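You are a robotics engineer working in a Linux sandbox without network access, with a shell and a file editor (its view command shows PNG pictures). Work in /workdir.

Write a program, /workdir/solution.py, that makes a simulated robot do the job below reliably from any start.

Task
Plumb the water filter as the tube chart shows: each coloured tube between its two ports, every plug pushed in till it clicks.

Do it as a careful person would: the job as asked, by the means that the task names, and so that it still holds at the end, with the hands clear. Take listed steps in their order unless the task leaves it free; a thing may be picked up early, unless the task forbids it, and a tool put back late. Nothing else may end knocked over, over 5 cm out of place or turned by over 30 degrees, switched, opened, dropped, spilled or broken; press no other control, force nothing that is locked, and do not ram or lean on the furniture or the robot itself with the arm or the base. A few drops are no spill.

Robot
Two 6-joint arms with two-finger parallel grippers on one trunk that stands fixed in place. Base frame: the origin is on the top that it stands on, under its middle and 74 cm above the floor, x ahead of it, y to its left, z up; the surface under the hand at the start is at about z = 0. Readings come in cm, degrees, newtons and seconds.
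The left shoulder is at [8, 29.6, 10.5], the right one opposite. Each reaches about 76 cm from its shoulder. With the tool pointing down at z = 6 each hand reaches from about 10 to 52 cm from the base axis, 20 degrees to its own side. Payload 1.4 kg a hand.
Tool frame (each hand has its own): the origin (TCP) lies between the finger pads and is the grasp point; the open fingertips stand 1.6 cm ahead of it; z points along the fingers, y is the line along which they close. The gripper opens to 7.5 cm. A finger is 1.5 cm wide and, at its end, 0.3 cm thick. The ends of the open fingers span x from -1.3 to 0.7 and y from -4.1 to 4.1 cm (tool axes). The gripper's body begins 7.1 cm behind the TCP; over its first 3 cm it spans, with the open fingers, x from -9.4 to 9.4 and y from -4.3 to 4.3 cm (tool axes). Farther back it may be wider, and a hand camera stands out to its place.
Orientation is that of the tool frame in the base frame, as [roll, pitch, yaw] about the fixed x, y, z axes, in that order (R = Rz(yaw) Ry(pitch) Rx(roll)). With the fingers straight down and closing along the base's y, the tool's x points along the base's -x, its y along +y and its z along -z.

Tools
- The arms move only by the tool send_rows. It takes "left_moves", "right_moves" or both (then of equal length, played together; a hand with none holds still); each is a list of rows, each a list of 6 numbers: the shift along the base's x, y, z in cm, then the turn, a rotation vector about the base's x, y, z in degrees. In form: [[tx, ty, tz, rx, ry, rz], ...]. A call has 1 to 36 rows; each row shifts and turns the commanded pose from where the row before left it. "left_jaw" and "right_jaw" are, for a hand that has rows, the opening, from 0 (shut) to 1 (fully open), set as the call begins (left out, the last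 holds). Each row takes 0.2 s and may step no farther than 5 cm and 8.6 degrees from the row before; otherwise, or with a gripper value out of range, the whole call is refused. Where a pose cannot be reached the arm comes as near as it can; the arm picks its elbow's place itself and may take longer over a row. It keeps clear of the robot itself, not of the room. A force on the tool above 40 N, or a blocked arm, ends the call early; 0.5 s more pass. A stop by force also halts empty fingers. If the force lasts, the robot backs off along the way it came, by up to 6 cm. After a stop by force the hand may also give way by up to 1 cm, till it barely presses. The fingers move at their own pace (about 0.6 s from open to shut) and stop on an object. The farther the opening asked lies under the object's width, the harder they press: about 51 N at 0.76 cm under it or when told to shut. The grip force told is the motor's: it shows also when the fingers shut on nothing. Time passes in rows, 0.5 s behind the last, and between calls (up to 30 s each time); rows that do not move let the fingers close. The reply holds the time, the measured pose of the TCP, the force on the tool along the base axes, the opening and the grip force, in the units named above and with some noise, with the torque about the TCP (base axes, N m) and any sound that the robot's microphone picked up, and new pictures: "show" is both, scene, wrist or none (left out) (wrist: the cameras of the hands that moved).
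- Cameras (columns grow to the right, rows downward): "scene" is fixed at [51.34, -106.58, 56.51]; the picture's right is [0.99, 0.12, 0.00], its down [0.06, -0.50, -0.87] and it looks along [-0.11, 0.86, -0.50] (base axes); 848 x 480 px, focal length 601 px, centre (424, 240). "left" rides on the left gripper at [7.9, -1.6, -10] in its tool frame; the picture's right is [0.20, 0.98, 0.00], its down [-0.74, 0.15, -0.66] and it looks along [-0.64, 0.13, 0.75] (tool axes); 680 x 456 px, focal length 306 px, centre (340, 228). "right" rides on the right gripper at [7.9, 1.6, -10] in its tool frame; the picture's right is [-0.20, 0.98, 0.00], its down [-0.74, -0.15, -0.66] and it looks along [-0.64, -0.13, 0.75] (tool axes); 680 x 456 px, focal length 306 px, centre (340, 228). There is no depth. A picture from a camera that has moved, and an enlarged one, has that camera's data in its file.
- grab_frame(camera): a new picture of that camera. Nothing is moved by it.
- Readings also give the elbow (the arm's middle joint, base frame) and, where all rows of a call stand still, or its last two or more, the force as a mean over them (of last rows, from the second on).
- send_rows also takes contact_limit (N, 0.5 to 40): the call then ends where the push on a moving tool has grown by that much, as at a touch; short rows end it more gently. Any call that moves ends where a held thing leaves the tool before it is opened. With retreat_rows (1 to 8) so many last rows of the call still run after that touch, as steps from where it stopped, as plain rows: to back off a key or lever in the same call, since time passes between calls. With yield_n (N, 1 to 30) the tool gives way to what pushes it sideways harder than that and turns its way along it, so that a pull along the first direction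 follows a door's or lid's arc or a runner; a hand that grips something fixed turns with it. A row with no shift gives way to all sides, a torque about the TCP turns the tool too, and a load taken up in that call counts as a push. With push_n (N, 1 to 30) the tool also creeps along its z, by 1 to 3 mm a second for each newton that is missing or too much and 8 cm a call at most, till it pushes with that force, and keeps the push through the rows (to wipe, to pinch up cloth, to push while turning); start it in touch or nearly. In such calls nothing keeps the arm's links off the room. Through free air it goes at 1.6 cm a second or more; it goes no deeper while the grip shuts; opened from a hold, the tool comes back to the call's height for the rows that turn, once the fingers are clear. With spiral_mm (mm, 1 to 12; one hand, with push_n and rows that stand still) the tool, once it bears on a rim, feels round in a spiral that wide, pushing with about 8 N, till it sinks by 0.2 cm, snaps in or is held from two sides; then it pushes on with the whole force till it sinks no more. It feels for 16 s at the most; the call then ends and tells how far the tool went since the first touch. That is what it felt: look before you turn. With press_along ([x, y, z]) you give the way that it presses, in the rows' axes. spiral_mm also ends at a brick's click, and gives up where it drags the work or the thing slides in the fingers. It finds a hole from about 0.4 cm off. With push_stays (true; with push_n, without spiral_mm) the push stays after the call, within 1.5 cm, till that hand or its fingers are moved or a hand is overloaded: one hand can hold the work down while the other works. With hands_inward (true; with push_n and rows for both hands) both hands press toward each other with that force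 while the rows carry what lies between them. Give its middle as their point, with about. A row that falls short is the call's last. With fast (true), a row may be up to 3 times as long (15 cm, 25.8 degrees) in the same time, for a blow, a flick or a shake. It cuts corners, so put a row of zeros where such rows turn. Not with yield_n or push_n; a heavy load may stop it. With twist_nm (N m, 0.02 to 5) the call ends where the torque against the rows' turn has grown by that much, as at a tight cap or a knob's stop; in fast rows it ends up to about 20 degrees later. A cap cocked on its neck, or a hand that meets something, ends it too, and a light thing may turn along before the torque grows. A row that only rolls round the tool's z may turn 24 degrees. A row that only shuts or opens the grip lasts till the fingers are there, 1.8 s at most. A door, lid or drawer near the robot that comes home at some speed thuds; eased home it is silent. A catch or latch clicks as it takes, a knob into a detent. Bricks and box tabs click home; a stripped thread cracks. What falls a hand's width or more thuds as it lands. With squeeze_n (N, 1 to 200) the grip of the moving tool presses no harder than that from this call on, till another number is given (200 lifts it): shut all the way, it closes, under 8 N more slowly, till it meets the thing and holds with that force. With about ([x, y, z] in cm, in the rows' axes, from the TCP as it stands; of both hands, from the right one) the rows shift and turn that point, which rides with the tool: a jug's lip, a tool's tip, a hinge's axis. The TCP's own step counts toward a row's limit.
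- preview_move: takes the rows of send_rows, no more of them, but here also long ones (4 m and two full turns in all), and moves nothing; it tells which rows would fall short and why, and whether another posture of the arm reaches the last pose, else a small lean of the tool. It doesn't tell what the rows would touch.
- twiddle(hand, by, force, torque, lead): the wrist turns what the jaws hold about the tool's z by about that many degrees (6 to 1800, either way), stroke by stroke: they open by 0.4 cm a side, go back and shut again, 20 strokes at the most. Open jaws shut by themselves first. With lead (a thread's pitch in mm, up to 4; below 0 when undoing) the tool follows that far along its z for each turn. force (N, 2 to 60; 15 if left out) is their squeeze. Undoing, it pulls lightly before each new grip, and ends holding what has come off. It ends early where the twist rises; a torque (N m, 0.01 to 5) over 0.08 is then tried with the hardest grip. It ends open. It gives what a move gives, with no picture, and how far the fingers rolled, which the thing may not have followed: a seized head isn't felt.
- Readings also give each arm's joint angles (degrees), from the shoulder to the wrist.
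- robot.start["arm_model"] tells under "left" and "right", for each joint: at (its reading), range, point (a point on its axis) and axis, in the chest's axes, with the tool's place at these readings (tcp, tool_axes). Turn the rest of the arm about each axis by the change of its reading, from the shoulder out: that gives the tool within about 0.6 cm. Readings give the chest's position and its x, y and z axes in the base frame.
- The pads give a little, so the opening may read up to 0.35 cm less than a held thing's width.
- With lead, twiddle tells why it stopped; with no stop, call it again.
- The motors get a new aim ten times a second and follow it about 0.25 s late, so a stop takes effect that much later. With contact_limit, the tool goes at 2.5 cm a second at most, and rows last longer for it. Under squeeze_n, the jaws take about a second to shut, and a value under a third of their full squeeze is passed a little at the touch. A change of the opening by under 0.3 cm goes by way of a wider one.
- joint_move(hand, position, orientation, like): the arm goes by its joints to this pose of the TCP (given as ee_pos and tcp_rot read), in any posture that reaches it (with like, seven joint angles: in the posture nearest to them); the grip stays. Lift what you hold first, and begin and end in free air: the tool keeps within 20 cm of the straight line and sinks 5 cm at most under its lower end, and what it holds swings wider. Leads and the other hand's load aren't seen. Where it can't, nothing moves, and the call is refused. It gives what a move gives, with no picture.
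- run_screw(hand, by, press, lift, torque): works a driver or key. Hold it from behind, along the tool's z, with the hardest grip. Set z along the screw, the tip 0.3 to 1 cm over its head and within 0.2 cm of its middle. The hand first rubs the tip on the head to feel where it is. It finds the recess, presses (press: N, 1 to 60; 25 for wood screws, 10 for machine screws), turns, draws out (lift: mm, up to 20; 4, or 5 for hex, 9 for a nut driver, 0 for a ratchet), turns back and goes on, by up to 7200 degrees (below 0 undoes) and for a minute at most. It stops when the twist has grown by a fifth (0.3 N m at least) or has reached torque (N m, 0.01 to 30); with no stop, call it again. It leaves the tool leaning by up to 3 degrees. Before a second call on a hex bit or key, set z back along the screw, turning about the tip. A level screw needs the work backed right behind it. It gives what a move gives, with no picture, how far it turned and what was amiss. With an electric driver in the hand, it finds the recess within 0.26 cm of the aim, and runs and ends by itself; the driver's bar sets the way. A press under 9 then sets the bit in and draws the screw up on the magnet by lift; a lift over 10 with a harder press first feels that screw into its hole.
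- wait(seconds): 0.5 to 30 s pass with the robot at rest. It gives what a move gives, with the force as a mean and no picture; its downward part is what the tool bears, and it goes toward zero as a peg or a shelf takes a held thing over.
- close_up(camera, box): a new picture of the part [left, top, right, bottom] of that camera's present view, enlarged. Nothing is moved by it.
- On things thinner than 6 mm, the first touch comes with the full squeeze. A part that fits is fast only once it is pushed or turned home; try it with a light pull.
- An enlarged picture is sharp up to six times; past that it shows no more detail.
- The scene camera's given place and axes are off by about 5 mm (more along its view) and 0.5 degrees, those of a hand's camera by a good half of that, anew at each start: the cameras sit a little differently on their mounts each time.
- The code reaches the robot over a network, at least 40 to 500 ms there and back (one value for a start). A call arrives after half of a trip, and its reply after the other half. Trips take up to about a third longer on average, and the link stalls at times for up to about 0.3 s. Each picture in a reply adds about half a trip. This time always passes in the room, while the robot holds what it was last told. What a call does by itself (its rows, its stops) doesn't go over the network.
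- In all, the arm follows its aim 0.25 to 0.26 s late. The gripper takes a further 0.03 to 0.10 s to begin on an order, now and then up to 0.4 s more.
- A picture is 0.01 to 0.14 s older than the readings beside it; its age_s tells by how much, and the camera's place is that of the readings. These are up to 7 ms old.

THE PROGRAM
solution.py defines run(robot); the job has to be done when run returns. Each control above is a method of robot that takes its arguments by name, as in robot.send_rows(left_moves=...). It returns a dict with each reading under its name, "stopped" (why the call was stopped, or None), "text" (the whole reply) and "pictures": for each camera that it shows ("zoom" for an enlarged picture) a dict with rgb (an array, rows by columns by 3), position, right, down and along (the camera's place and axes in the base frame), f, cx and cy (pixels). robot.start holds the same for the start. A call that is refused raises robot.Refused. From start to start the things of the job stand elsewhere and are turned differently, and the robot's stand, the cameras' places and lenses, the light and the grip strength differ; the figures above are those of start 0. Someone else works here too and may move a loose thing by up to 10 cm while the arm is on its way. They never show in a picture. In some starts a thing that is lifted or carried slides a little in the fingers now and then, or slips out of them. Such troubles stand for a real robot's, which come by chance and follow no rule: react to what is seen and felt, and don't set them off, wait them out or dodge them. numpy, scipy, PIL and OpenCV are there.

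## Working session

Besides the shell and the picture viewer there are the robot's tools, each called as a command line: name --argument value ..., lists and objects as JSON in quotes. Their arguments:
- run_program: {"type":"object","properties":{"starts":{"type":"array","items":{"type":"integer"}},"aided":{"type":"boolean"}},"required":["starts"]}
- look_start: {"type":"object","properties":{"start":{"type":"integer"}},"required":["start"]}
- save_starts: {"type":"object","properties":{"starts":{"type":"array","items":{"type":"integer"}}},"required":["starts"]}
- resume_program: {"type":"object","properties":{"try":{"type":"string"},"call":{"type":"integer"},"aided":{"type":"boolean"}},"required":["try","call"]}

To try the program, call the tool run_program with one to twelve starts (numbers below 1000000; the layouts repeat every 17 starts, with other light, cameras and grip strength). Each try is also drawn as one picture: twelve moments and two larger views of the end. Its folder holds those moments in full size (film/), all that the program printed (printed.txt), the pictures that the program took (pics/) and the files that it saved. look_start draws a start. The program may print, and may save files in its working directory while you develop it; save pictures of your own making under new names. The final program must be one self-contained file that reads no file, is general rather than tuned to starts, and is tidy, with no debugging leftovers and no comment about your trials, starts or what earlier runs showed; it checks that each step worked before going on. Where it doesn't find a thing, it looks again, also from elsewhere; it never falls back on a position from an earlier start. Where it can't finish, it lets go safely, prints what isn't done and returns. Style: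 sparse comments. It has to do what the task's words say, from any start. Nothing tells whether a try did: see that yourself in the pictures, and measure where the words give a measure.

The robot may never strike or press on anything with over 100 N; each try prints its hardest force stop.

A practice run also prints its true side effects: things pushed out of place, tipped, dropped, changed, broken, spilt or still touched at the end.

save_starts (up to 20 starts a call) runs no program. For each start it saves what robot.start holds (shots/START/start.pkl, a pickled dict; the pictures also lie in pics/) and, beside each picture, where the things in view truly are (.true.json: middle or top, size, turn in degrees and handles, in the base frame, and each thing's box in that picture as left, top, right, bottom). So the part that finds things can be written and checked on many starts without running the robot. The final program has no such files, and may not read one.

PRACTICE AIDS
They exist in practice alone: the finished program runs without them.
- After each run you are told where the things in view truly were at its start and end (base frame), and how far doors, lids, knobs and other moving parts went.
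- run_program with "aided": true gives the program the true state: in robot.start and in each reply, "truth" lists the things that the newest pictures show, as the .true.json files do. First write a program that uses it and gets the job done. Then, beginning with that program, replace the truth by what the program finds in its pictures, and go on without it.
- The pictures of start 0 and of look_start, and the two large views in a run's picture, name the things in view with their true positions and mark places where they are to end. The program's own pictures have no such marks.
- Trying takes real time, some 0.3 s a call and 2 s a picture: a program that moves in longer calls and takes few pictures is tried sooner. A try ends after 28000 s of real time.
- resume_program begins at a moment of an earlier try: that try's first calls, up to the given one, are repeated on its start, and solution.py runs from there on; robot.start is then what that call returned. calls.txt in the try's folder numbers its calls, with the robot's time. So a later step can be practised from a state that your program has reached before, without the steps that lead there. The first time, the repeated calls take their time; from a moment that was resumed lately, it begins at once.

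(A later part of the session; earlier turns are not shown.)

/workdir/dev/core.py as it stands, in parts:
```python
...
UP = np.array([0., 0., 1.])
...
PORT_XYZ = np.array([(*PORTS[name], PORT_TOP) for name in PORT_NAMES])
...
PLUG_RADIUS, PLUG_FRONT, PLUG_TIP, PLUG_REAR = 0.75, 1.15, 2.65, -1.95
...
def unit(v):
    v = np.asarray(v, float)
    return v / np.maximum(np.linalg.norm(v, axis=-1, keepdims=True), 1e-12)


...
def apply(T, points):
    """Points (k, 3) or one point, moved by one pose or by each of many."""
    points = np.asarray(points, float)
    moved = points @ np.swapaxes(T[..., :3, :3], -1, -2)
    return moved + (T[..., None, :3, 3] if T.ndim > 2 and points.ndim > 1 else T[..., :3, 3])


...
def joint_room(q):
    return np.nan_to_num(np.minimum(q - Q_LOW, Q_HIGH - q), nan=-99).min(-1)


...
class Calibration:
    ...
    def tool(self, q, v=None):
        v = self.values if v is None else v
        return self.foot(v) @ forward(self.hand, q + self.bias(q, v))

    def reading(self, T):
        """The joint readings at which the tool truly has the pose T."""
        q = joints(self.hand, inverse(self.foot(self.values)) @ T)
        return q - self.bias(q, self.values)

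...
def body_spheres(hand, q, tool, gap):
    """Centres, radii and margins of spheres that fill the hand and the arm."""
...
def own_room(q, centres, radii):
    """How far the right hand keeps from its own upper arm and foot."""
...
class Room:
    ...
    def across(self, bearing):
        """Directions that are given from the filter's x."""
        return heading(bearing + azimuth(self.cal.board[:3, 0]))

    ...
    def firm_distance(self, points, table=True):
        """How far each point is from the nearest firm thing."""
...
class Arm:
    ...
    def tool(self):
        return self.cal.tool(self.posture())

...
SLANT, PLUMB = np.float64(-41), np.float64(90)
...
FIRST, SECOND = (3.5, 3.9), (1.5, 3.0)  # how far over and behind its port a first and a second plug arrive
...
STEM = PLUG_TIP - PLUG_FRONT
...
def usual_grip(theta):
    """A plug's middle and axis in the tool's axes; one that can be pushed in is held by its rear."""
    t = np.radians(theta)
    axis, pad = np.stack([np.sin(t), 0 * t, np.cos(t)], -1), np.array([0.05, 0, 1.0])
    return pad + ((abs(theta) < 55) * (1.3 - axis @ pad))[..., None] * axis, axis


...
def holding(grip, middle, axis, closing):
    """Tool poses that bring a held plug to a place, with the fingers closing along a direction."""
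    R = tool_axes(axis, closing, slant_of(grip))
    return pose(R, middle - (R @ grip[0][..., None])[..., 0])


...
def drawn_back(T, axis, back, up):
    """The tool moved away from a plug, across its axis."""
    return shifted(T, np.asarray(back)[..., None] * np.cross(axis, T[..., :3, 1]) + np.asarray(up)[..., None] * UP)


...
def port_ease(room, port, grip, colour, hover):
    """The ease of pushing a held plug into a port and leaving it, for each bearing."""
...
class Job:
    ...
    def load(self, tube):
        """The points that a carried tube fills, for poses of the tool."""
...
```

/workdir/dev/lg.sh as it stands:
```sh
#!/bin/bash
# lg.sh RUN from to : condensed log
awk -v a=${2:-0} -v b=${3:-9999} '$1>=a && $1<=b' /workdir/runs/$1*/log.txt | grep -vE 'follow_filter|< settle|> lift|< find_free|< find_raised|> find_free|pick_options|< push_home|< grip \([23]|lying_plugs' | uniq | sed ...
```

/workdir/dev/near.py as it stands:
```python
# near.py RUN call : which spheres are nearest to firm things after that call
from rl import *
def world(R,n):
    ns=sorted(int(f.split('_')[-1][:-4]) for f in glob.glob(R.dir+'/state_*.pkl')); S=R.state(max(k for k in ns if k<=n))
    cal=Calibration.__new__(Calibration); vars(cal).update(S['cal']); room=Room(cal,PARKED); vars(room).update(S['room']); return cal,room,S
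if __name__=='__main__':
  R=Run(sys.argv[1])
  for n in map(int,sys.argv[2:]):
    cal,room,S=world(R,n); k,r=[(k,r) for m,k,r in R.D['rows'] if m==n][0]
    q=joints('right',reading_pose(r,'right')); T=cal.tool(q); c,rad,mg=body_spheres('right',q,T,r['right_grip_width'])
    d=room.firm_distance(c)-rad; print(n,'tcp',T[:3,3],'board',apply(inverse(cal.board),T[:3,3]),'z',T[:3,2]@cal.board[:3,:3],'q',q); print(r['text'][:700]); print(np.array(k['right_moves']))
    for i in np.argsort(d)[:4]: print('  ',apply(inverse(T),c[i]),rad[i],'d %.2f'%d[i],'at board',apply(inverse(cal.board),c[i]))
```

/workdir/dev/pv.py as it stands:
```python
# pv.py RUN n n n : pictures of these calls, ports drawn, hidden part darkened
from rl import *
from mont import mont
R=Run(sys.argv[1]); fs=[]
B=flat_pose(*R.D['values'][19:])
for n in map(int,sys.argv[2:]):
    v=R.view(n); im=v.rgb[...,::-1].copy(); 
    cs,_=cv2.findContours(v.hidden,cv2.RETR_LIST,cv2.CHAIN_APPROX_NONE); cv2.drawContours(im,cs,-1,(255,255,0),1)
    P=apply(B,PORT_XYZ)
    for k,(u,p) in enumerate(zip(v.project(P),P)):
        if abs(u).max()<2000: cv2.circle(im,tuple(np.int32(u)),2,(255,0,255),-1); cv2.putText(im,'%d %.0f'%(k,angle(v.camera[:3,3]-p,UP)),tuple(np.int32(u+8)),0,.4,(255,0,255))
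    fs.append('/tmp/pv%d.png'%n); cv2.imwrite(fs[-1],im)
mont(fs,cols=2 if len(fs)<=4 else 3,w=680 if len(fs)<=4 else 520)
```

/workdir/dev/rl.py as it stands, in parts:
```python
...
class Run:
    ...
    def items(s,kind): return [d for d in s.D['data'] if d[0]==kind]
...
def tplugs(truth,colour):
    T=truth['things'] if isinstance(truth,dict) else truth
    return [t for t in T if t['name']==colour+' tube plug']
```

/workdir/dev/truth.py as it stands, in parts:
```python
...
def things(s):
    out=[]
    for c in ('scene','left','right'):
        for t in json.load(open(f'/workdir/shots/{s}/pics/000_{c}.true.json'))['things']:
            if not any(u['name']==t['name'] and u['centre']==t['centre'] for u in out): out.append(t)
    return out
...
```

View /workdir/pics/a.png

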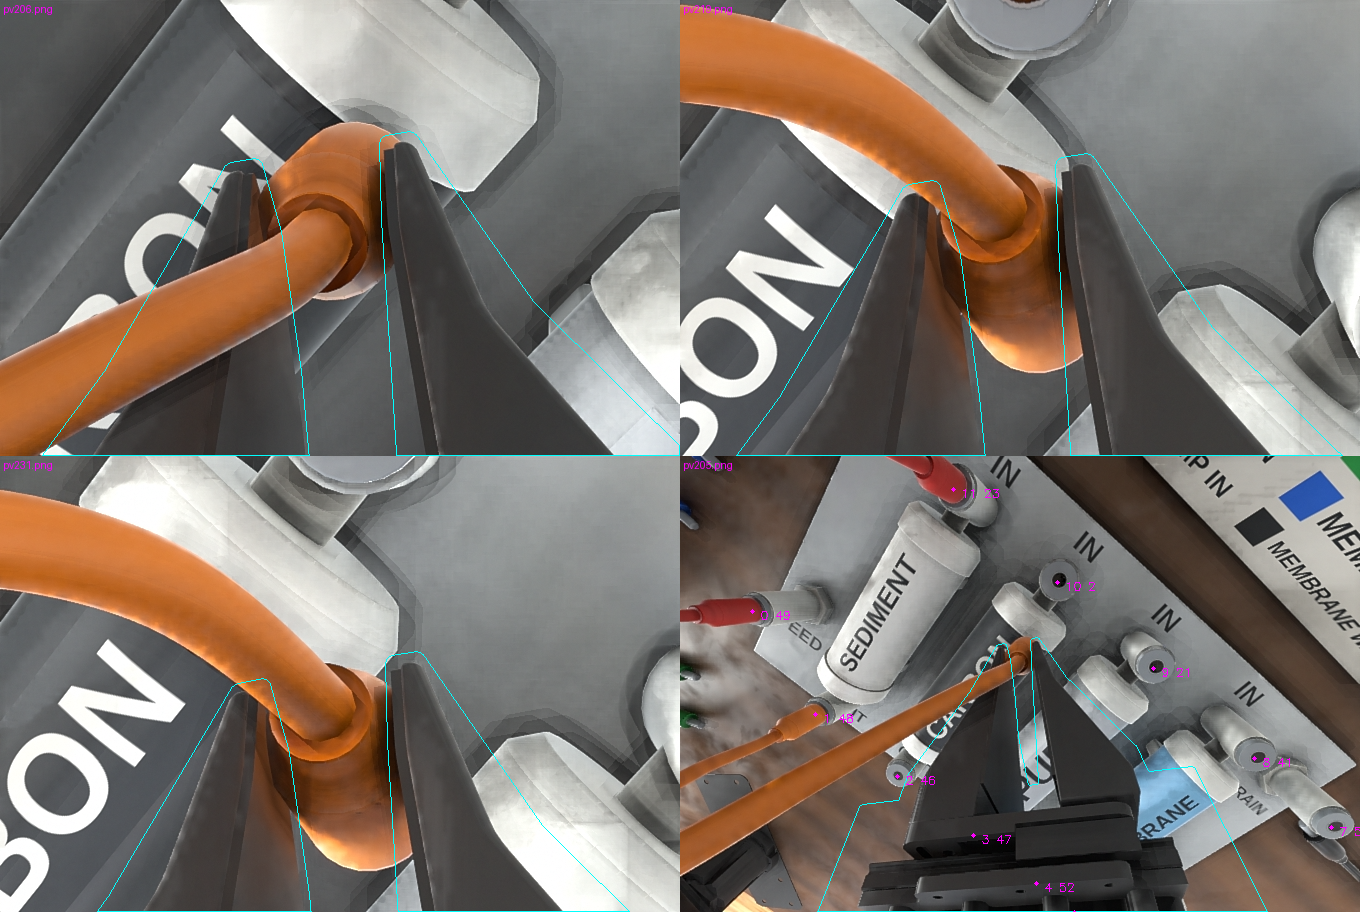

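```bash
cd /workdir/dev; export OMP_NUM_THREADS=1; cat > h6.py <<'E'
from near import *
R=Run('026_start19'); cal,room,S=world(R,312)
port=apply(cal.board,PORT_XYZ[3])
for grip in (usual_grip(SLANT),(np.array([-0.55,-0.01,1.75]),unit([-0.66,0.02,0.75]))):
    print(port_ease(room,port,grip,'green',FIRST)[[30,31,32,33,34,35,0]])
    for b in (320,330,340):
        seated = holding(grip, port + PLUG_FRONT * UP, -UP, room.across(b))
        poses = np.array([seated, *(drawn_back(seated, -UP, *step) for step in ((0, FIRST[0] + STEM), (FIRST[1], FIRST[0] + STEM), (4, 1)))])
        q=cal.reading(poses); c,rad,mg=body_spheres('right',q,cal.tool(q),2.2)
        print(b,joint_room(q),(room.firm_distance(c)-rad-mg).min(1),own_room(q,c,rad),(room.firm_distance(c)-rad-mg).argmin(1))
E
python3 h6.py; grep -n "stopped" ../runs/026_start*/log.txt | cut -c1-220
```

```text
[-10.    -9.97   0.09   0.24  -9.    -9.    -9.  ]
320 [24.58 13.95  4.34 14.65] [1.29 5.69 6.33 2.56] [1.2  2.94 2.72 2.48] [ 1 60  5  5]
330 [24.5  11.22  4.1  14.34] [0.88 4.98 6.2  2.24] [2.23 5.   5.01 4.27] [60 60  5  5]
340 [21.28  8.25  2.76 12.71] [-0.21  4.72  6.09  2.17] [3.19 6.43 6.9  5.15] [60 60 60  5]
[-10.    -9.9   -9.35  -9.2   -9.    -9.    -9.  ]
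320 [25.24 12.93  3.3  13.51] [1.66 5.97 6.69 2.89] [1.38 2.93 2.73 2.66] [ 4 60  5  5]
330 [23.35 10.18  3.06 13.23] [1.05 5.29 6.57 2.6 ] [2.57 5.01 5.03 4.42] [60 60  5  5]
340 [20.15  7.21  1.72 11.62] [0.09 5.04 6.37 2.54] [3.24 6.55 6.92 5.23] [60 60 60  5]
../runs/026_start17/log.txt:224: 196  567       ! stopped in row 1 (right hand): the force on the tool changed by as much as was asked; the commanded pose now l [] F [-0.2, 1.3, 0.2] at [28.61, -16.21, 7.21]
../runs/026_start17/log.txt:225: 196  567   x hang_back the hand was stopped
../runs/026_start17/log.txt:228: 199  573       ! stopped in row 2 (right hand): the held thing left the tool; the commanded pose is now the measured one [] F [-3.6, 1.7, -2.3] at [29.96, -21.41, 10.85]
../runs/026_start17/log.txt:229: 199  573   x travel the arm was stopped on its way
../runs/026_start17/log.txt:348: 288  839       ! stopped in row 1 (right hand): the force on the tool changed by as much as was asked; the commanded pose now l [] F [0.0, 1.2, 1.2] at [33.39, -24.07, 6.92]
../runs/026_start17/log.txt:349: 288  839   x hang_back the hand was stopped
../runs/026_start22/log.txt:218: 221  508       ! stopped in row 4 (right hand): the force on the tool changed by as much as was asked; the commanded pose now l [] F [-1.1, -2.7, -0.5] at [34.06, -16.57, 12.87]
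../runs/026_start22/log.txt:219: 221  508   x hang_back the hand was stopped
../runs/026_start23/log.txt:241: 212  548       ! stopped in row 2 (right hand): the force on the tool changed by as much as was asked; the commanded pose now l [] F [0.4, 0.1, 0.6] at [44.31, -11.33, 8.81]
../runs/026_start23/log.txt:242: 212  548   x hang_back the hand was stopped
../runs/026_start23/log.txt:284: 246  623       ! stopped in row 2 (right hand): the force on the tool changed by as much as was asked; the commanded pose now l [] F [1.6, 1.3, 1.2] at [43.8, -11.14, 8.1]
../runs/026_start23/log.txt:285: 246  623   x hang_back the hand was stopped
../runs/026_start23/log.txt:304: 261  659       ! stopped in row 2 (right hand): the force on the tool changed by as much as was asked; the commanded pose now l [] F [0.8, 1.2, 0.1] at [44.09, -11.24, 8.66]
../runs/026_start23/log.txt:305: 261  659   x hang_back the hand was stopped
../runs/026_start23/log.txt:675: 581 1512      ! stopped in row 7 (right hand): the force on the tool changed by as much as was asked; the commanded pose now l [] F [0.1, -1.4, 3.6] at [47.24, -10.69, 8.97]
../runs/026_start23/log.txt:676: 581 1512  x take_hanging the hand was stopped
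../runs/026_start26/log.txt:40:  37  115      ! stopped in row 9 (right hand): the held thing left the tool; the commanded pose is now the measured one [] F [0.5, -0.1, 0.8] at [29.63, -41.58, 12.81]
../runs/026_start26/log.txt:41:  37  115  x lift the hand was stopped
../runs/026_start26/log.txt:249: 203  488      ! stopped in row 7 (right hand): the force on the tool changed by as much as was asked; the commanded pose now l [] F [1.3, -0.1, -0.7] at [34.37, -9.09, 7.32]
../runs/026_start26/log.txt:250: 203  488  x take_hanging the hand was stopped
../runs/026_start30/log.txt:345: 299  729       ! stopped in row 1 (right hand): the force on the tool changed by as much as was asked; the commanded pose now l [] F [-0.2, 0.4, 0.9] at [43.15, -10.21, 7.3]
../runs/026_start30/log.txt:346: 299  729   x hang_back the hand was stopped
../runs/026_start30/log.txt:462: 415  970       ! stopped in row 3 (right hand): the force on the tool passed its limit at 41 N (the readings are from after the [] F [0.0, -1.7, 1.9] at [36.73, -20.71, 9.2]
../runs/026_start30/log.txt:463: 415  970   x push_home the hand was stopped at a port
../runs/026_start30/log.txt:464: 415  970  x seat the hand was stopped at a port
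../runs/026_start30/log.txt:508: 451 1046       ! stopped in row 3 (right hand): the force on the tool changed by as much as was asked; the commanded pose now l [] F [-0.1, 0.7, 1.1] at [49.09, -16.11, 7.23]
../runs/026_start30/log.txt:509: 451 1046   x hang_back the hand was stopped
```

```bash
cd /workdir/dev; W=170 ./lg.sh 026_start26 0 66 | cut -c1-170; python3 pv.py 026_start26 17 19 28 30; cat mont.py
```

```text
 16 35 < calibrate = True [0.07 -0.48 -0.09 -0. -0.28 0.06 1.3 1.06 -1.77 0.11 -0.01 0.13 -0.14 0.19 0.11 0.06 0.08 0.45 0.47 35.15 -17.51 48.11] 
 16 35 < read_chart = ([54. -7.39 0. ] {red:[0 11] orange:[1 10]}) 
 16 35 == step red [] cpu 33 real 138
 17 69 < travel ([-17.63 29.58 79.28 47.42 76.32 103.63]) 
 18 69 < first_ports = {1:(2.79 0 330.00) -1:(2.62 11 330.00)} 
 18 69 > take (red ([60.38 -34.58 0.75] [-0.91 0.42 0. ] 0.98) 120.00 0.00 0.00 (([58.25 -38.21 0.75] [-0.86 0.52 0. ] 0.98)))
 19 80 < travel ([-2.84 46.84 53.13 49.68 99.91 21.08] 3.40) 
 20 80 confirm ([60.39 -34.33 0.75] [-0.91 0.41 0. ] [0.64]) | [58.9, -37.4, 0.8] y-101 t85 [61.0, -33.8, 0.7] y-115 t90
 23 86 < grip (0) = 1.34 
 24 88 > lay_down (red [31.31 -37.7 1.91])
 25 94 < travel ([-12.29 -17.37 117.54 51.23 102.56 26.18]) 
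 29 101 == step red [] cpu 42 real 239
 30 104 < travel ([-27.1 -8.22 113.89 62.48 90.2 35.09]) 
 31 104 > take (red ([28.68 -41.43 0.75] [-0.67 0.74 0. ] 0.92) 90.00 0.00 0.00 (([32.02 -38.34 0.75] [-0.76 0.65 0. ] 0.91)))
 32 108 < travel ([-29.77 6.93 110.05 61.51 89.25 20.14] 3.40) 
 33 108 confirm ([28.65 -41.42 0.75] [-0.67 0.74 0. ] [0.92]) | [29.2, -40.6, 0.8] y-119 t87 [32.4, -37.5, 0.7] y-132 t90
 36 113 < grip (0) = 1.31 
 37 115 ! stopped in row 9 (right hand): the held thing left the tool; the commanded pose is now the measured one [] F [0.5, -0.1, 0.8] at [29.63, -41.58, 12.81]
 37 115 x lift the hand was stopped
 37 115 > let_go (red)
 38 117 == step red [] cpu 44 real 264
 39 119 < travel ([-34.47 11.59 95.64 76.25 85.25 19.55]) 
 40 119 < first_ports = {1:(2.79 0 330.00) -1:(2.62 11 330.00)} 
 40 119 > take (red ([28.08 -41.28 0.75] [-0.65 0.76 0. ] 0.98) 90.00 0.00 0.00 (([31.72 -37.87 0.75] [-0.68 0.73 0. ] 0.97)))
 41 128 < travel ([-30.27 5.61 111.54 61.36 89.25 20.96] 3.40) 
 42 128 confirm ([28.18 -41.24 0.75] [-0.64 0.77 0. ] [0.9]) | [28.8, -40.7, 0.8] y-122 t88 [32.4, -37.3, 0.7] y-137 t90
 45 132 < grip (0) = 1.32 
 46 135 > lay_down (red [24.94 -48.41 1.88])
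 47 140 < travel ([-34.83 -4.49 105.36 77.76 89.02 -103.05]) 
 51 147 == step red [] cpu 51 real 327
 52 150 < travel ([-28.98 -13.33 119.94 70.29 95.51 -103.59]) 
 53 150 > take (red ([20.57 -45.81 0.75] [-0.39 -0.92 0. ] 0.87) -41.00 0.00 0.00 (([24.98 -48.12 0.75] [-0.47 -0.88 0. ] 0.97)))
 54 159 < travel ([-16.76 -10.88 133.58 63.34 137.97 101.33] 3.40) 
 55 159 confirm ([20.52 -45.72 0.75] [-0.38 -0.93 0. ] [0.28]) | [25.7, -48.2, 0.9] y14 t74 [21.4, -45.9, 0.7] y-19 t88
 60 166 < grip (0) = 1.31 
 62 176 < travel ([8.23 -14.62 130.68 71.14 49.2 78.91]) 
 62 176 > seat (red 0 330.00 (3.50 3.90))
 63 176 < sight_hole (red 0) = [18.42 -9.42 6.1 ] off [-0.17 -0.02 -0. ] 
 64 176 < held_plug = (([0.05 0.05 1.65] [-0.46 -0.02 0.89]) 0.62) from [-0.1 0. 1.44] th -40.3 -> -27.7 [24.6, -11.5, 9.9] y106 t11 [20.8, -12.8, 11.7] y106 t0 
import sys,glob
from PIL import Image, ImageDraw
def mont(files,out='/workdir/pics/a.png',cols=3,w=560):
    ims=[Image.open(f).convert('RGB') for f in files]
    h=max(int(i.height*w/i.width) for i in ims)
    rows=(len(ims)+cols-1)//cols
    W=Image.new('RGB',(w*cols,h*rows))
    for k,(i,f) in enumerate(zip(ims,files)):
        i=i.resize((w,int(i.height*w/i.width)),Image.LANCZOS); ImageDraw.Draw(i).text((3,3),f.split('/')[-1],fill=(255,0,255))
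        W.paste(i,((k%cols)*w,(k//cols)*h))
    W.save(out)
if __name__=='__main__':
    cols,w=int(sys.argv[1]),int(sys.argv[2]); mont(sys.argv[3:],cols=cols,w=w)Traceback (most recent call last):
  File "/workdir/dev/pv.py", line 7, in <module>
    v=R.view(n); im=v.rgb[...,::-1].copy();
  File "/workdir/dev/rl.py", line 19, in view
    d=s.vs[n]; v=View.__new__(View); vars(v).update(d[2]); v.rgb=cv2.imread(s.files[n])[...,::-1].copy(); v.hidden=np.zeros(v.rgb.shape[:2],np.uint8); v.tool=d[3]; v.truth=d[5]
      ~~~~^^^
KeyError: 17
```

```bash
cd /workdir/dev; python3 pv.py 026_start26 18 20 30 52
```

```text
Traceback (most recent call last):
  File "/workdir/dev/pv.py", line 7, in <module>
    v=R.view(n); im=v.rgb[...,::-1].copy();
  File "/workdir/dev/rl.py", line 19, in view
    d=s.vs[n]; v=View.__new__(View); vars(v).update(d[2]); v.rgb=cv2.imread(s.files[n])[...,::-1].copy(); v.hidden=np.zeros(v.rgb.shape[:2],np.uint8); v.tool=d[3]; v.truth=d[5]
      ~~~~^^^
KeyError: 30
```

View /workdir/pics/a.png

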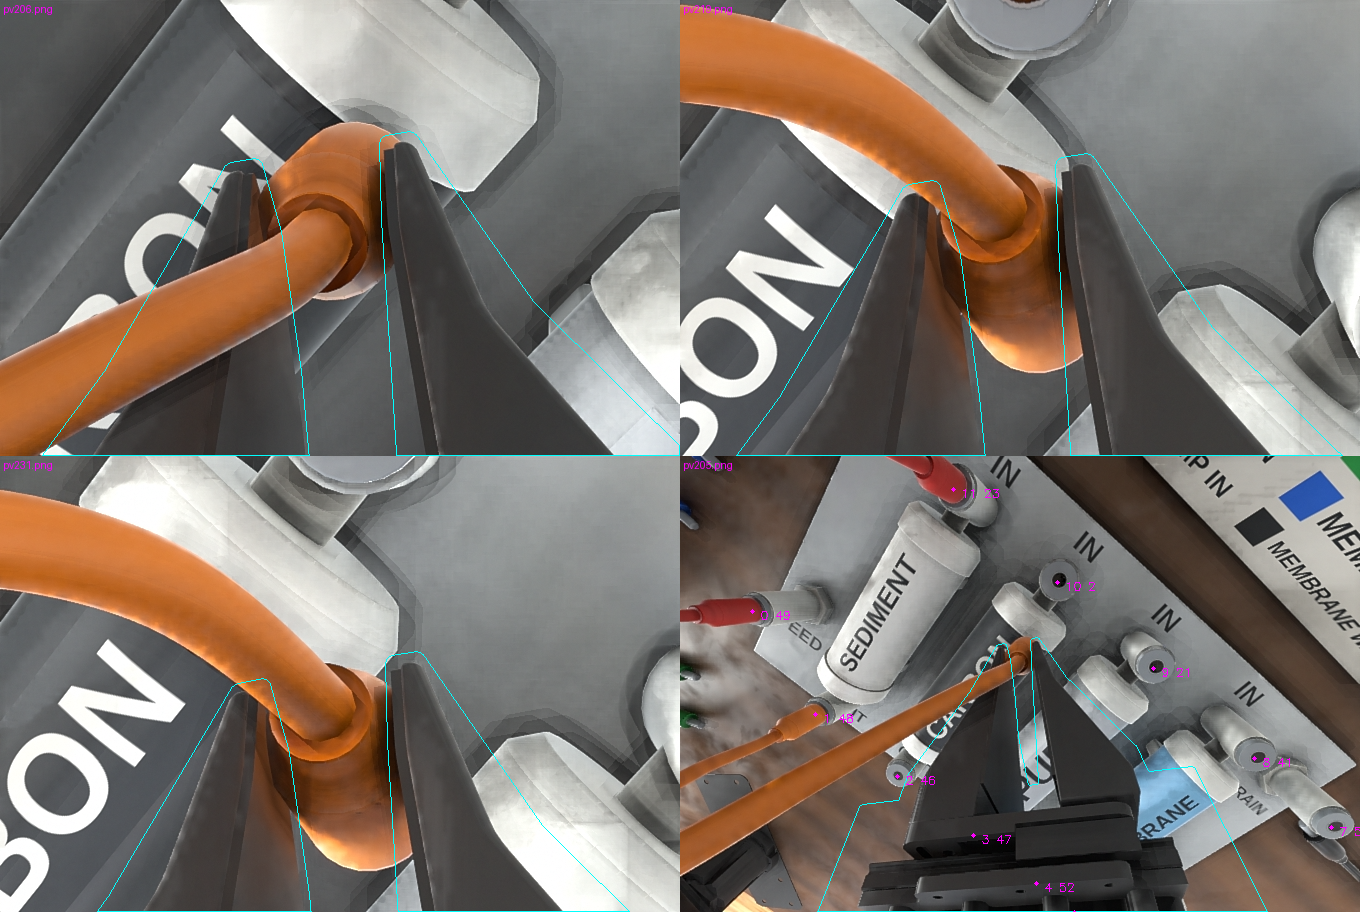

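```bash
cd /workdir/dev; python3 pv.py 026_start26 18 20 31 53 && python3 - <<'E'
import cv2
a=cv2.imread('/workdir/pics/a.png'); cv2.imwrite('/workdir/pics/a.png',a)
E
```

```text
(no output)
```

View /workdir/pics/a.png

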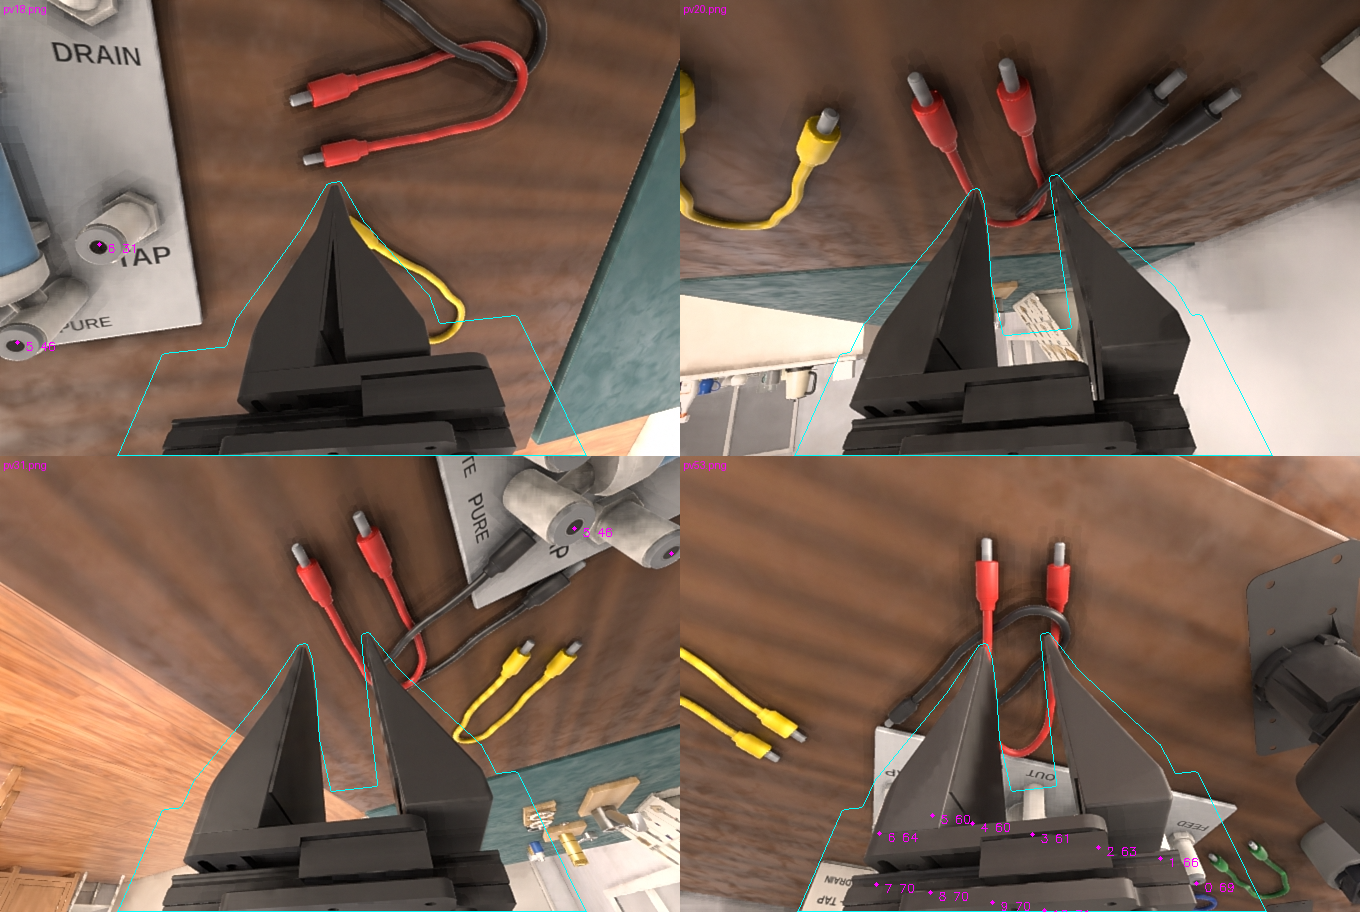

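```bash
cd /workdir; ls shots/4 shots/4/pics; python3 - <<'E'
import cv2,json,glob,numpy as np
ims=[]
for s in (4,7,8,14,15,16):
    f=glob.glob('shots/%d/pics/*scene.png'%s)[0]; im=cv2.imread(f); T=json.load(open(f.replace('.png','.true.json')))
    T=T['things'] if isinstance(T,dict) else T
    b=np.array([t['box'] for t in T if 'tube' in t['name'] and 'chart' not in t['name']]); x0,y0=b[:,:2].min(0)-10; x1,y1=b[:,2:].max(0)+10
    c=im[max(int(y0),0):int(y1),max(int(x0),0):int(x1)]; c=cv2.resize(c,(680,int(680*c.shape[0]/c.shape[1])),interpolation=cv2.INTER_CUBIC)
    o=np.zeros((440,680,3),np.uint8); o[:min(440,len(c))]=c[:440]; cv2.putText(o,str(s),(5,20),0,.7,(255,0,255),2); ims.append(o)
cv2.imwrite('pics/a.png',np.vstack([np.hstack(ims[k:k+2]) for k in (0,2,4)]))
E
```

```text
shots/4:
pics
start.pkl

shots/4/pics:
000_left.json
000_left.png
000_left.true.json
000_right.json
000_right.png
000_right.true.json
000_scene.json
000_scene.png
000_scene.true.jsonTraceback (most recent call last):
  File "<stdin>", line 6, in <module>
KeyError: 'box'
```

View /workdir/pics/a.png

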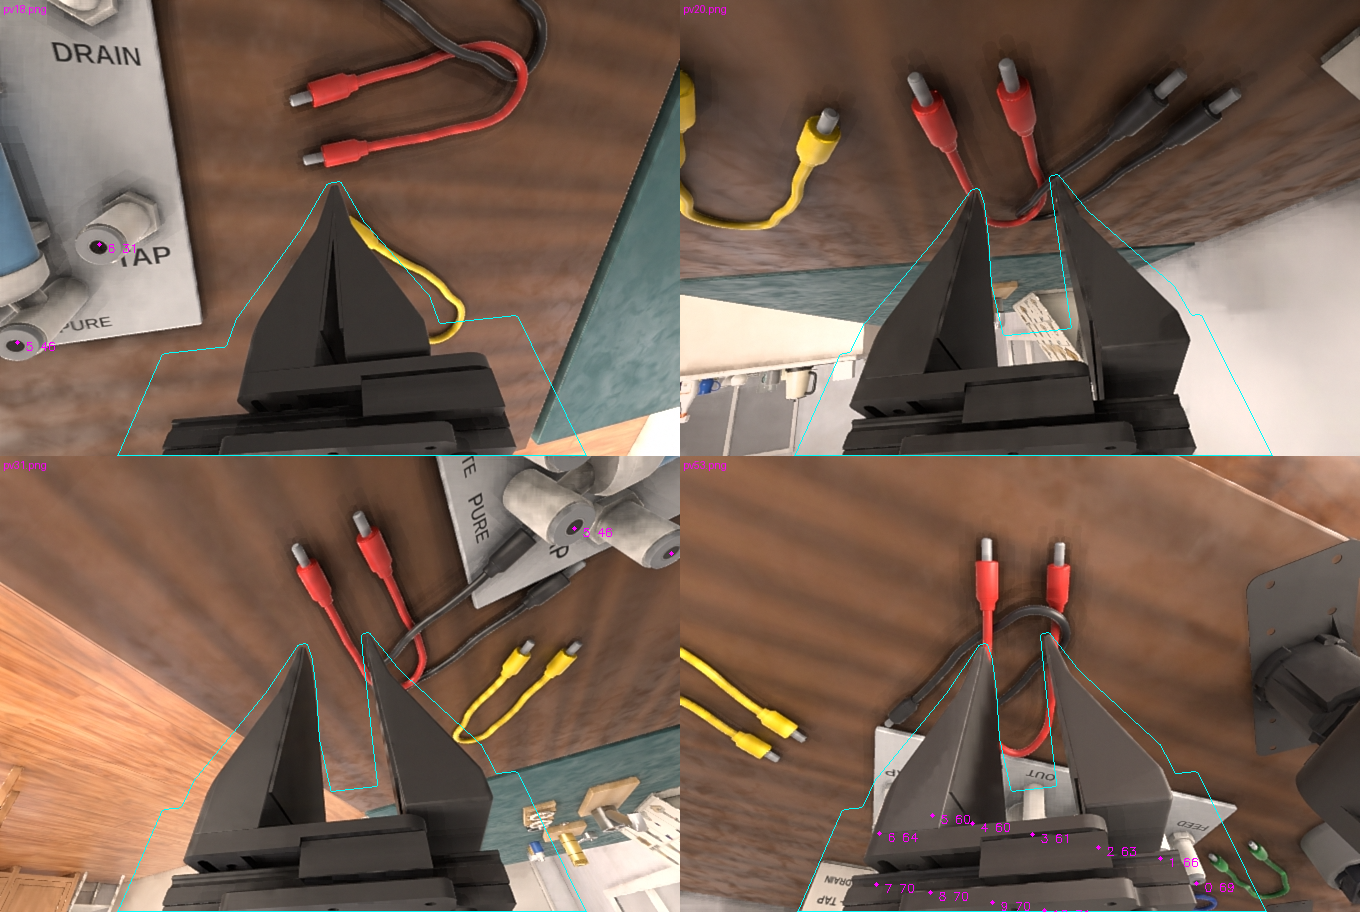

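```bash
cd /workdir; python3 - <<'E'
import cv2,json,glob,numpy as np
ims=[]
for s in (4,7,8,14,15,16):
    f='shots/%d/pics/000_scene.png'%s; im=cv2.imread(f)
    c=im[130:440,190:700]; c=cv2.resize(c,(680,413),interpolation=cv2.INTER_CUBIC)
    cv2.putText(c,str(s),(5,20),0,.7,(255,0,255),2); ims.append(c)
cv2.imwrite('pics/b.png',np.vstack([np.hstack(ims[k:k+2]) for k in (0,2,4)]))
E
```

```text
(no output)
```

View /workdir/pics/b.png

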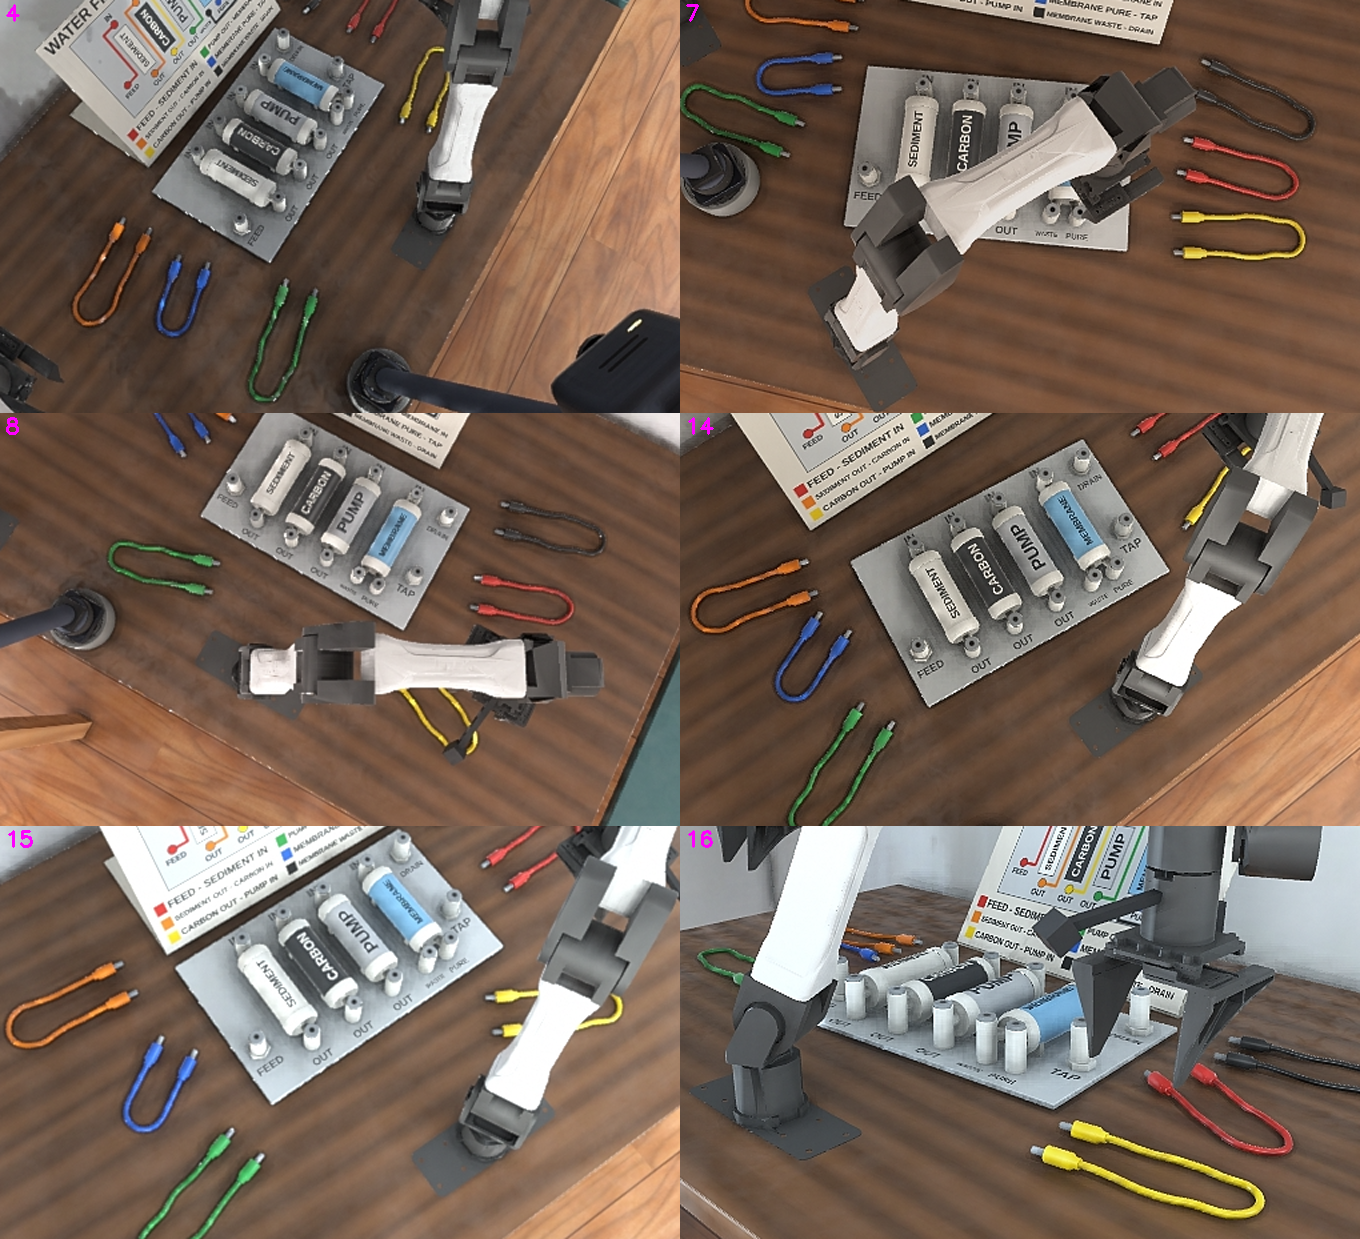

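```bash
cd /workdir/dev; cat > h7.py <<'E'
from rl import *
R=Run(sys.argv[1]); last=None
for n,d in sorted(R.vs.items()):
    if d[5] is None: continue
    t=tplugs(d[5],sys.argv[2]); s=' '.join('%s t%s'%(k['centre'],k['tilt']) for k in t)
    if t and s!=last: print(n,s); last=s
E
python3 h7.py 026_start22 red | tail -22; grep -h "< depth" ../runs/02[346]_*/log.txt | python3 -c "
import sys,re,numpy as np
v=[eval(re.search(r'F (\[.*?\])',l).group(1)) for l in sys.stdin if 'F [' in l]; v=np.array(v); h=np.hypot(v[:,0],v[:,1]); print(len(h),np.histogram(h,[0,2,3,4,5,6,7,8,10,20])[0])"; ls ../runs/026_start22/film
```

```text
4 [34.4, -57.5, 0.8] t90 [39.6, -57.5, 0.8] t90
31 [18.6, -51.1, 0.8] t90 [16.1, -56.7, 0.8] t90
39 [45.3, -22.0, 12.4] t1 [41.4, -21.3, 10.5] t11
51 [45.5, -17.8, 6.9] t1 [41.6, -17.3, 8.3] t9
60 [45.4, -17.8, 6.9] t1 [30.5, -8.9, 10.0] t1
72 [45.4, -17.8, 6.9] t2 [32.6, -10.1, 6.9] t1
120 [45.4, -17.7, 6.9] t2 [32.6, -10.1, 6.9] t2
128 [45.4, -17.7, 6.9] t2 [32.7, -10.1, 6.9] t2
151 [45.5, -17.7, 6.9] t2 [32.7, -10.2, 7.0] t6
164 [46.8, -18.7, 6.9] t3 [34.4, -10.5, 7.1] t7
166 [46.7, -18.7, 7.0] t5 [34.4, -10.5, 7.1] t7
168 [46.8, -18.7, 7.0] t4 [34.4, -10.5, 7.1] t7
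182 [48.2, -19.8, 7.0] t4 [36.2, -10.9, 7.2] t7
184 [48.2, -19.8, 7.0] t6 [36.2, -10.9, 7.2] t6
186 [48.2, -19.8, 7.0] t4 [36.2, -10.9, 7.2] t7
225 [44.6, -16.8, 7.1] t2 [31.5, -9.6, 7.2] t0
233 [44.6, -16.8, 7.1] t2 [31.6, -9.6, 7.2] t2
235 [44.6, -16.8, 7.1] t1 [31.6, -9.6, 7.2] t3
244 [44.6, -16.8, 7.1] t1 [31.6, -9.6, 7.2] t2
390 [44.6, -16.8, 7.1] t2 [31.6, -9.6, 7.2] t2
565 [414  85  26  15  10   2   3   1   9]
00_0s.png
01_69s.png
02_107s.png
03_167s.png
04_239s.png
05_336s.png
06_420s.png
07_590s.png
08_815s.png
09_1071s.png
10_1189s.png
11_1320s.png
```

```bash
cd /workdir/runs; grep -n -B3 -E "left the tool|slipped" 0*/log.txt | grep -vE "settle|follow_filter" | sed -E 's/np.int64//g; s/\[ +/[/g; s/ +/ /g' | cut -c1-175 | head -60
```

```text
019_start2/log.txt-138- 116 332 < grip (2.20) = 2.20 
019_start2/log.txt-140- 120 337 < grip (0) = 0.49 
019_start2/log.txt:141: 120 337 x take_anew it slipped from the fingers
019_start2/log.txt:142: 120 337 x push_home it slipped from the fingers
019_start2/log.txt:143: 120 337 x seat it slipped from the fingers
019_start2/log.txt-144- 120 337 > let_go (orange)
019_start2/log.txt-145- 120 337 > lay_down (orange [14.32 -10.48 1.91])
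019_start2/log.txt-146- 121 347 < travel ([85.38 -29.11 126.13 62.33 128.79 56.9 ]) = None err [-0.43 -0.19 -0.01 0.38 -0.51 -0.59] 
019_start2/log.txt:147: 121 347 x lay_down it slipped from the fingers
--
019_start2/log.txt-412- 282 778 ! None ['the right upper arm leant on something, up to 7 N', 'stops so far: 1, the hardest at 48 N'] F [-2.2, 0.1, 13.8] at [16.79, -53.26, 2.7
019_start2/log.txt-413- 282 778 < grip (0) = 1.26 
019_start2/log.txt-414- 282 778 > lift (yellow 12.00)
019_start2/log.txt:415: 283 780 ! stopped in row 4 (right hand): the held thing left the tool; the commanded pose is now the measured one ['the right upper arm leant on someth
--
019_start2/log.txt-690- 432 1163 ! None ['stops so far: 3, the hardest at 48 N'] F [0.6, -0.2, 0.4] at [41.06, -37.92, 8.01]
019_start2/log.txt-691- 432 1163 < grip (0) = 0.48 
019_start2/log.txt:692: 432 1163 x take_anew it slipped from the fingers
019_start2/log.txt:693: 432 1163 x push_home it slipped from the fingers
019_start2/log.txt:694: 432 1163 x seat it slipped from the fingers
--
019_start2/log.txt-696- 432 1163 > lay_down (green [39.35 -52.19 2.03])
019_start2/log.txt-697- 433 1171 ! None ['stops so far: 3, the hardest at 48 N'] F [0.9, -0.2, 0.0] at [39.07, -53.07, 13.79]
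019_start2/log.txt-698- 433 1171 < travel ([-39.47 1.27 107.93 29.82 72.26 -24.17]) = None err [-0.45 0.56 -0.68 1.06 -0.62 0.04] 
019_start2/log.txt:699: 433 1171 x lay_down it slipped from the fingers
--
019_start2/log.txt-866- 526 1421 ! None ['stops so far: 4, the hardest at 50 N'] F [0.0, 0.4, -0.1] at [41.67, -43.28, 9.63]
019_start2/log.txt-867- 526 1421 < grip (0) = 0.52 
019_start2/log.txt:868: 526 1421 x take_anew it slipped from the fingers
019_start2/log.txt:869: 526 1421 x push_home it slipped from the fingers
019_start2/log.txt:870: 526 1421 x seat it slipped from the fingers
--
019_start2/log.txt-872- 526 1421 > lay_down (black [38.46 -57.31 1.84])
019_start2/log.txt-873- 527 1428 ! None ['stops so far: 4, the hardest at 50 N'] F [-0.6, 0.9, -1.2] at [38.19, -57.98, 13.81]
019_start2/log.txt-874- 527 1428 < travel ([-46.79 7.86 100.65 32.8 67.64 -30.34]) = None err [0.1 -0.26 0.15 0.16 0.04 -0.41] 
019_start2/log.txt:875: 527 1428 x lay_down it slipped from the fingers
--
019_start2/log.txt-1281- 733 1920 x travel the arm was stopped on its way
019_start2/log.txt-1282- 734 1922 ! stopped in row 6 (right hand): the force on the tool passed its limit at 46 N (the readings are from after the stop); the commanded pose is
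019_start2/log.txt-1283- 734 1922 x travel the arm was stopped on its way
019_start2/log.txt:1284: 735 1923 ! stopped in row 4 (right hand): the held thing left the tool; the commanded pose is now the measured one ['stops so far: 8, the hardest at 5
--
026_start17/log.txt-225- 196 567 x hang_back the hand was stopped
026_start17/log.txt-226- 197 568 < grip (3.00) = 3.01 
026_start17/log.txt-227- 198 571 > inspect ()
026_start17/log.txt:228: 199 573 ! stopped in row 2 (right hand): the held thing left the tool; the commanded pose is now the measured one [] F [-3.6, 1.7, -2.3] at [29.96, -2
--
026_start23/log.txt-429- 361 930 > seat (green 3 300.00 (1.50 3.00))
026_start23/log.txt-431- 364 932 < sight_hole (green 3) = [39.6 -21.4 6.1] off [0.04 -0.05 0. ] 
026_start23/log.txt:432: 364 932 x seat it slipped from the fingers
--
026_start26/log.txt-38- 36 113 < grip (0) = 1.31 
026_start26/log.txt-39- 36 113 > lift (red)
026_start26/log.txt:40: 37 115 ! stopped in row 9 (right hand): the held thing left the tool; the commanded pose is now the measured one [] F [0.5, -0.1, 0.8] at [29.63, -41.5
```

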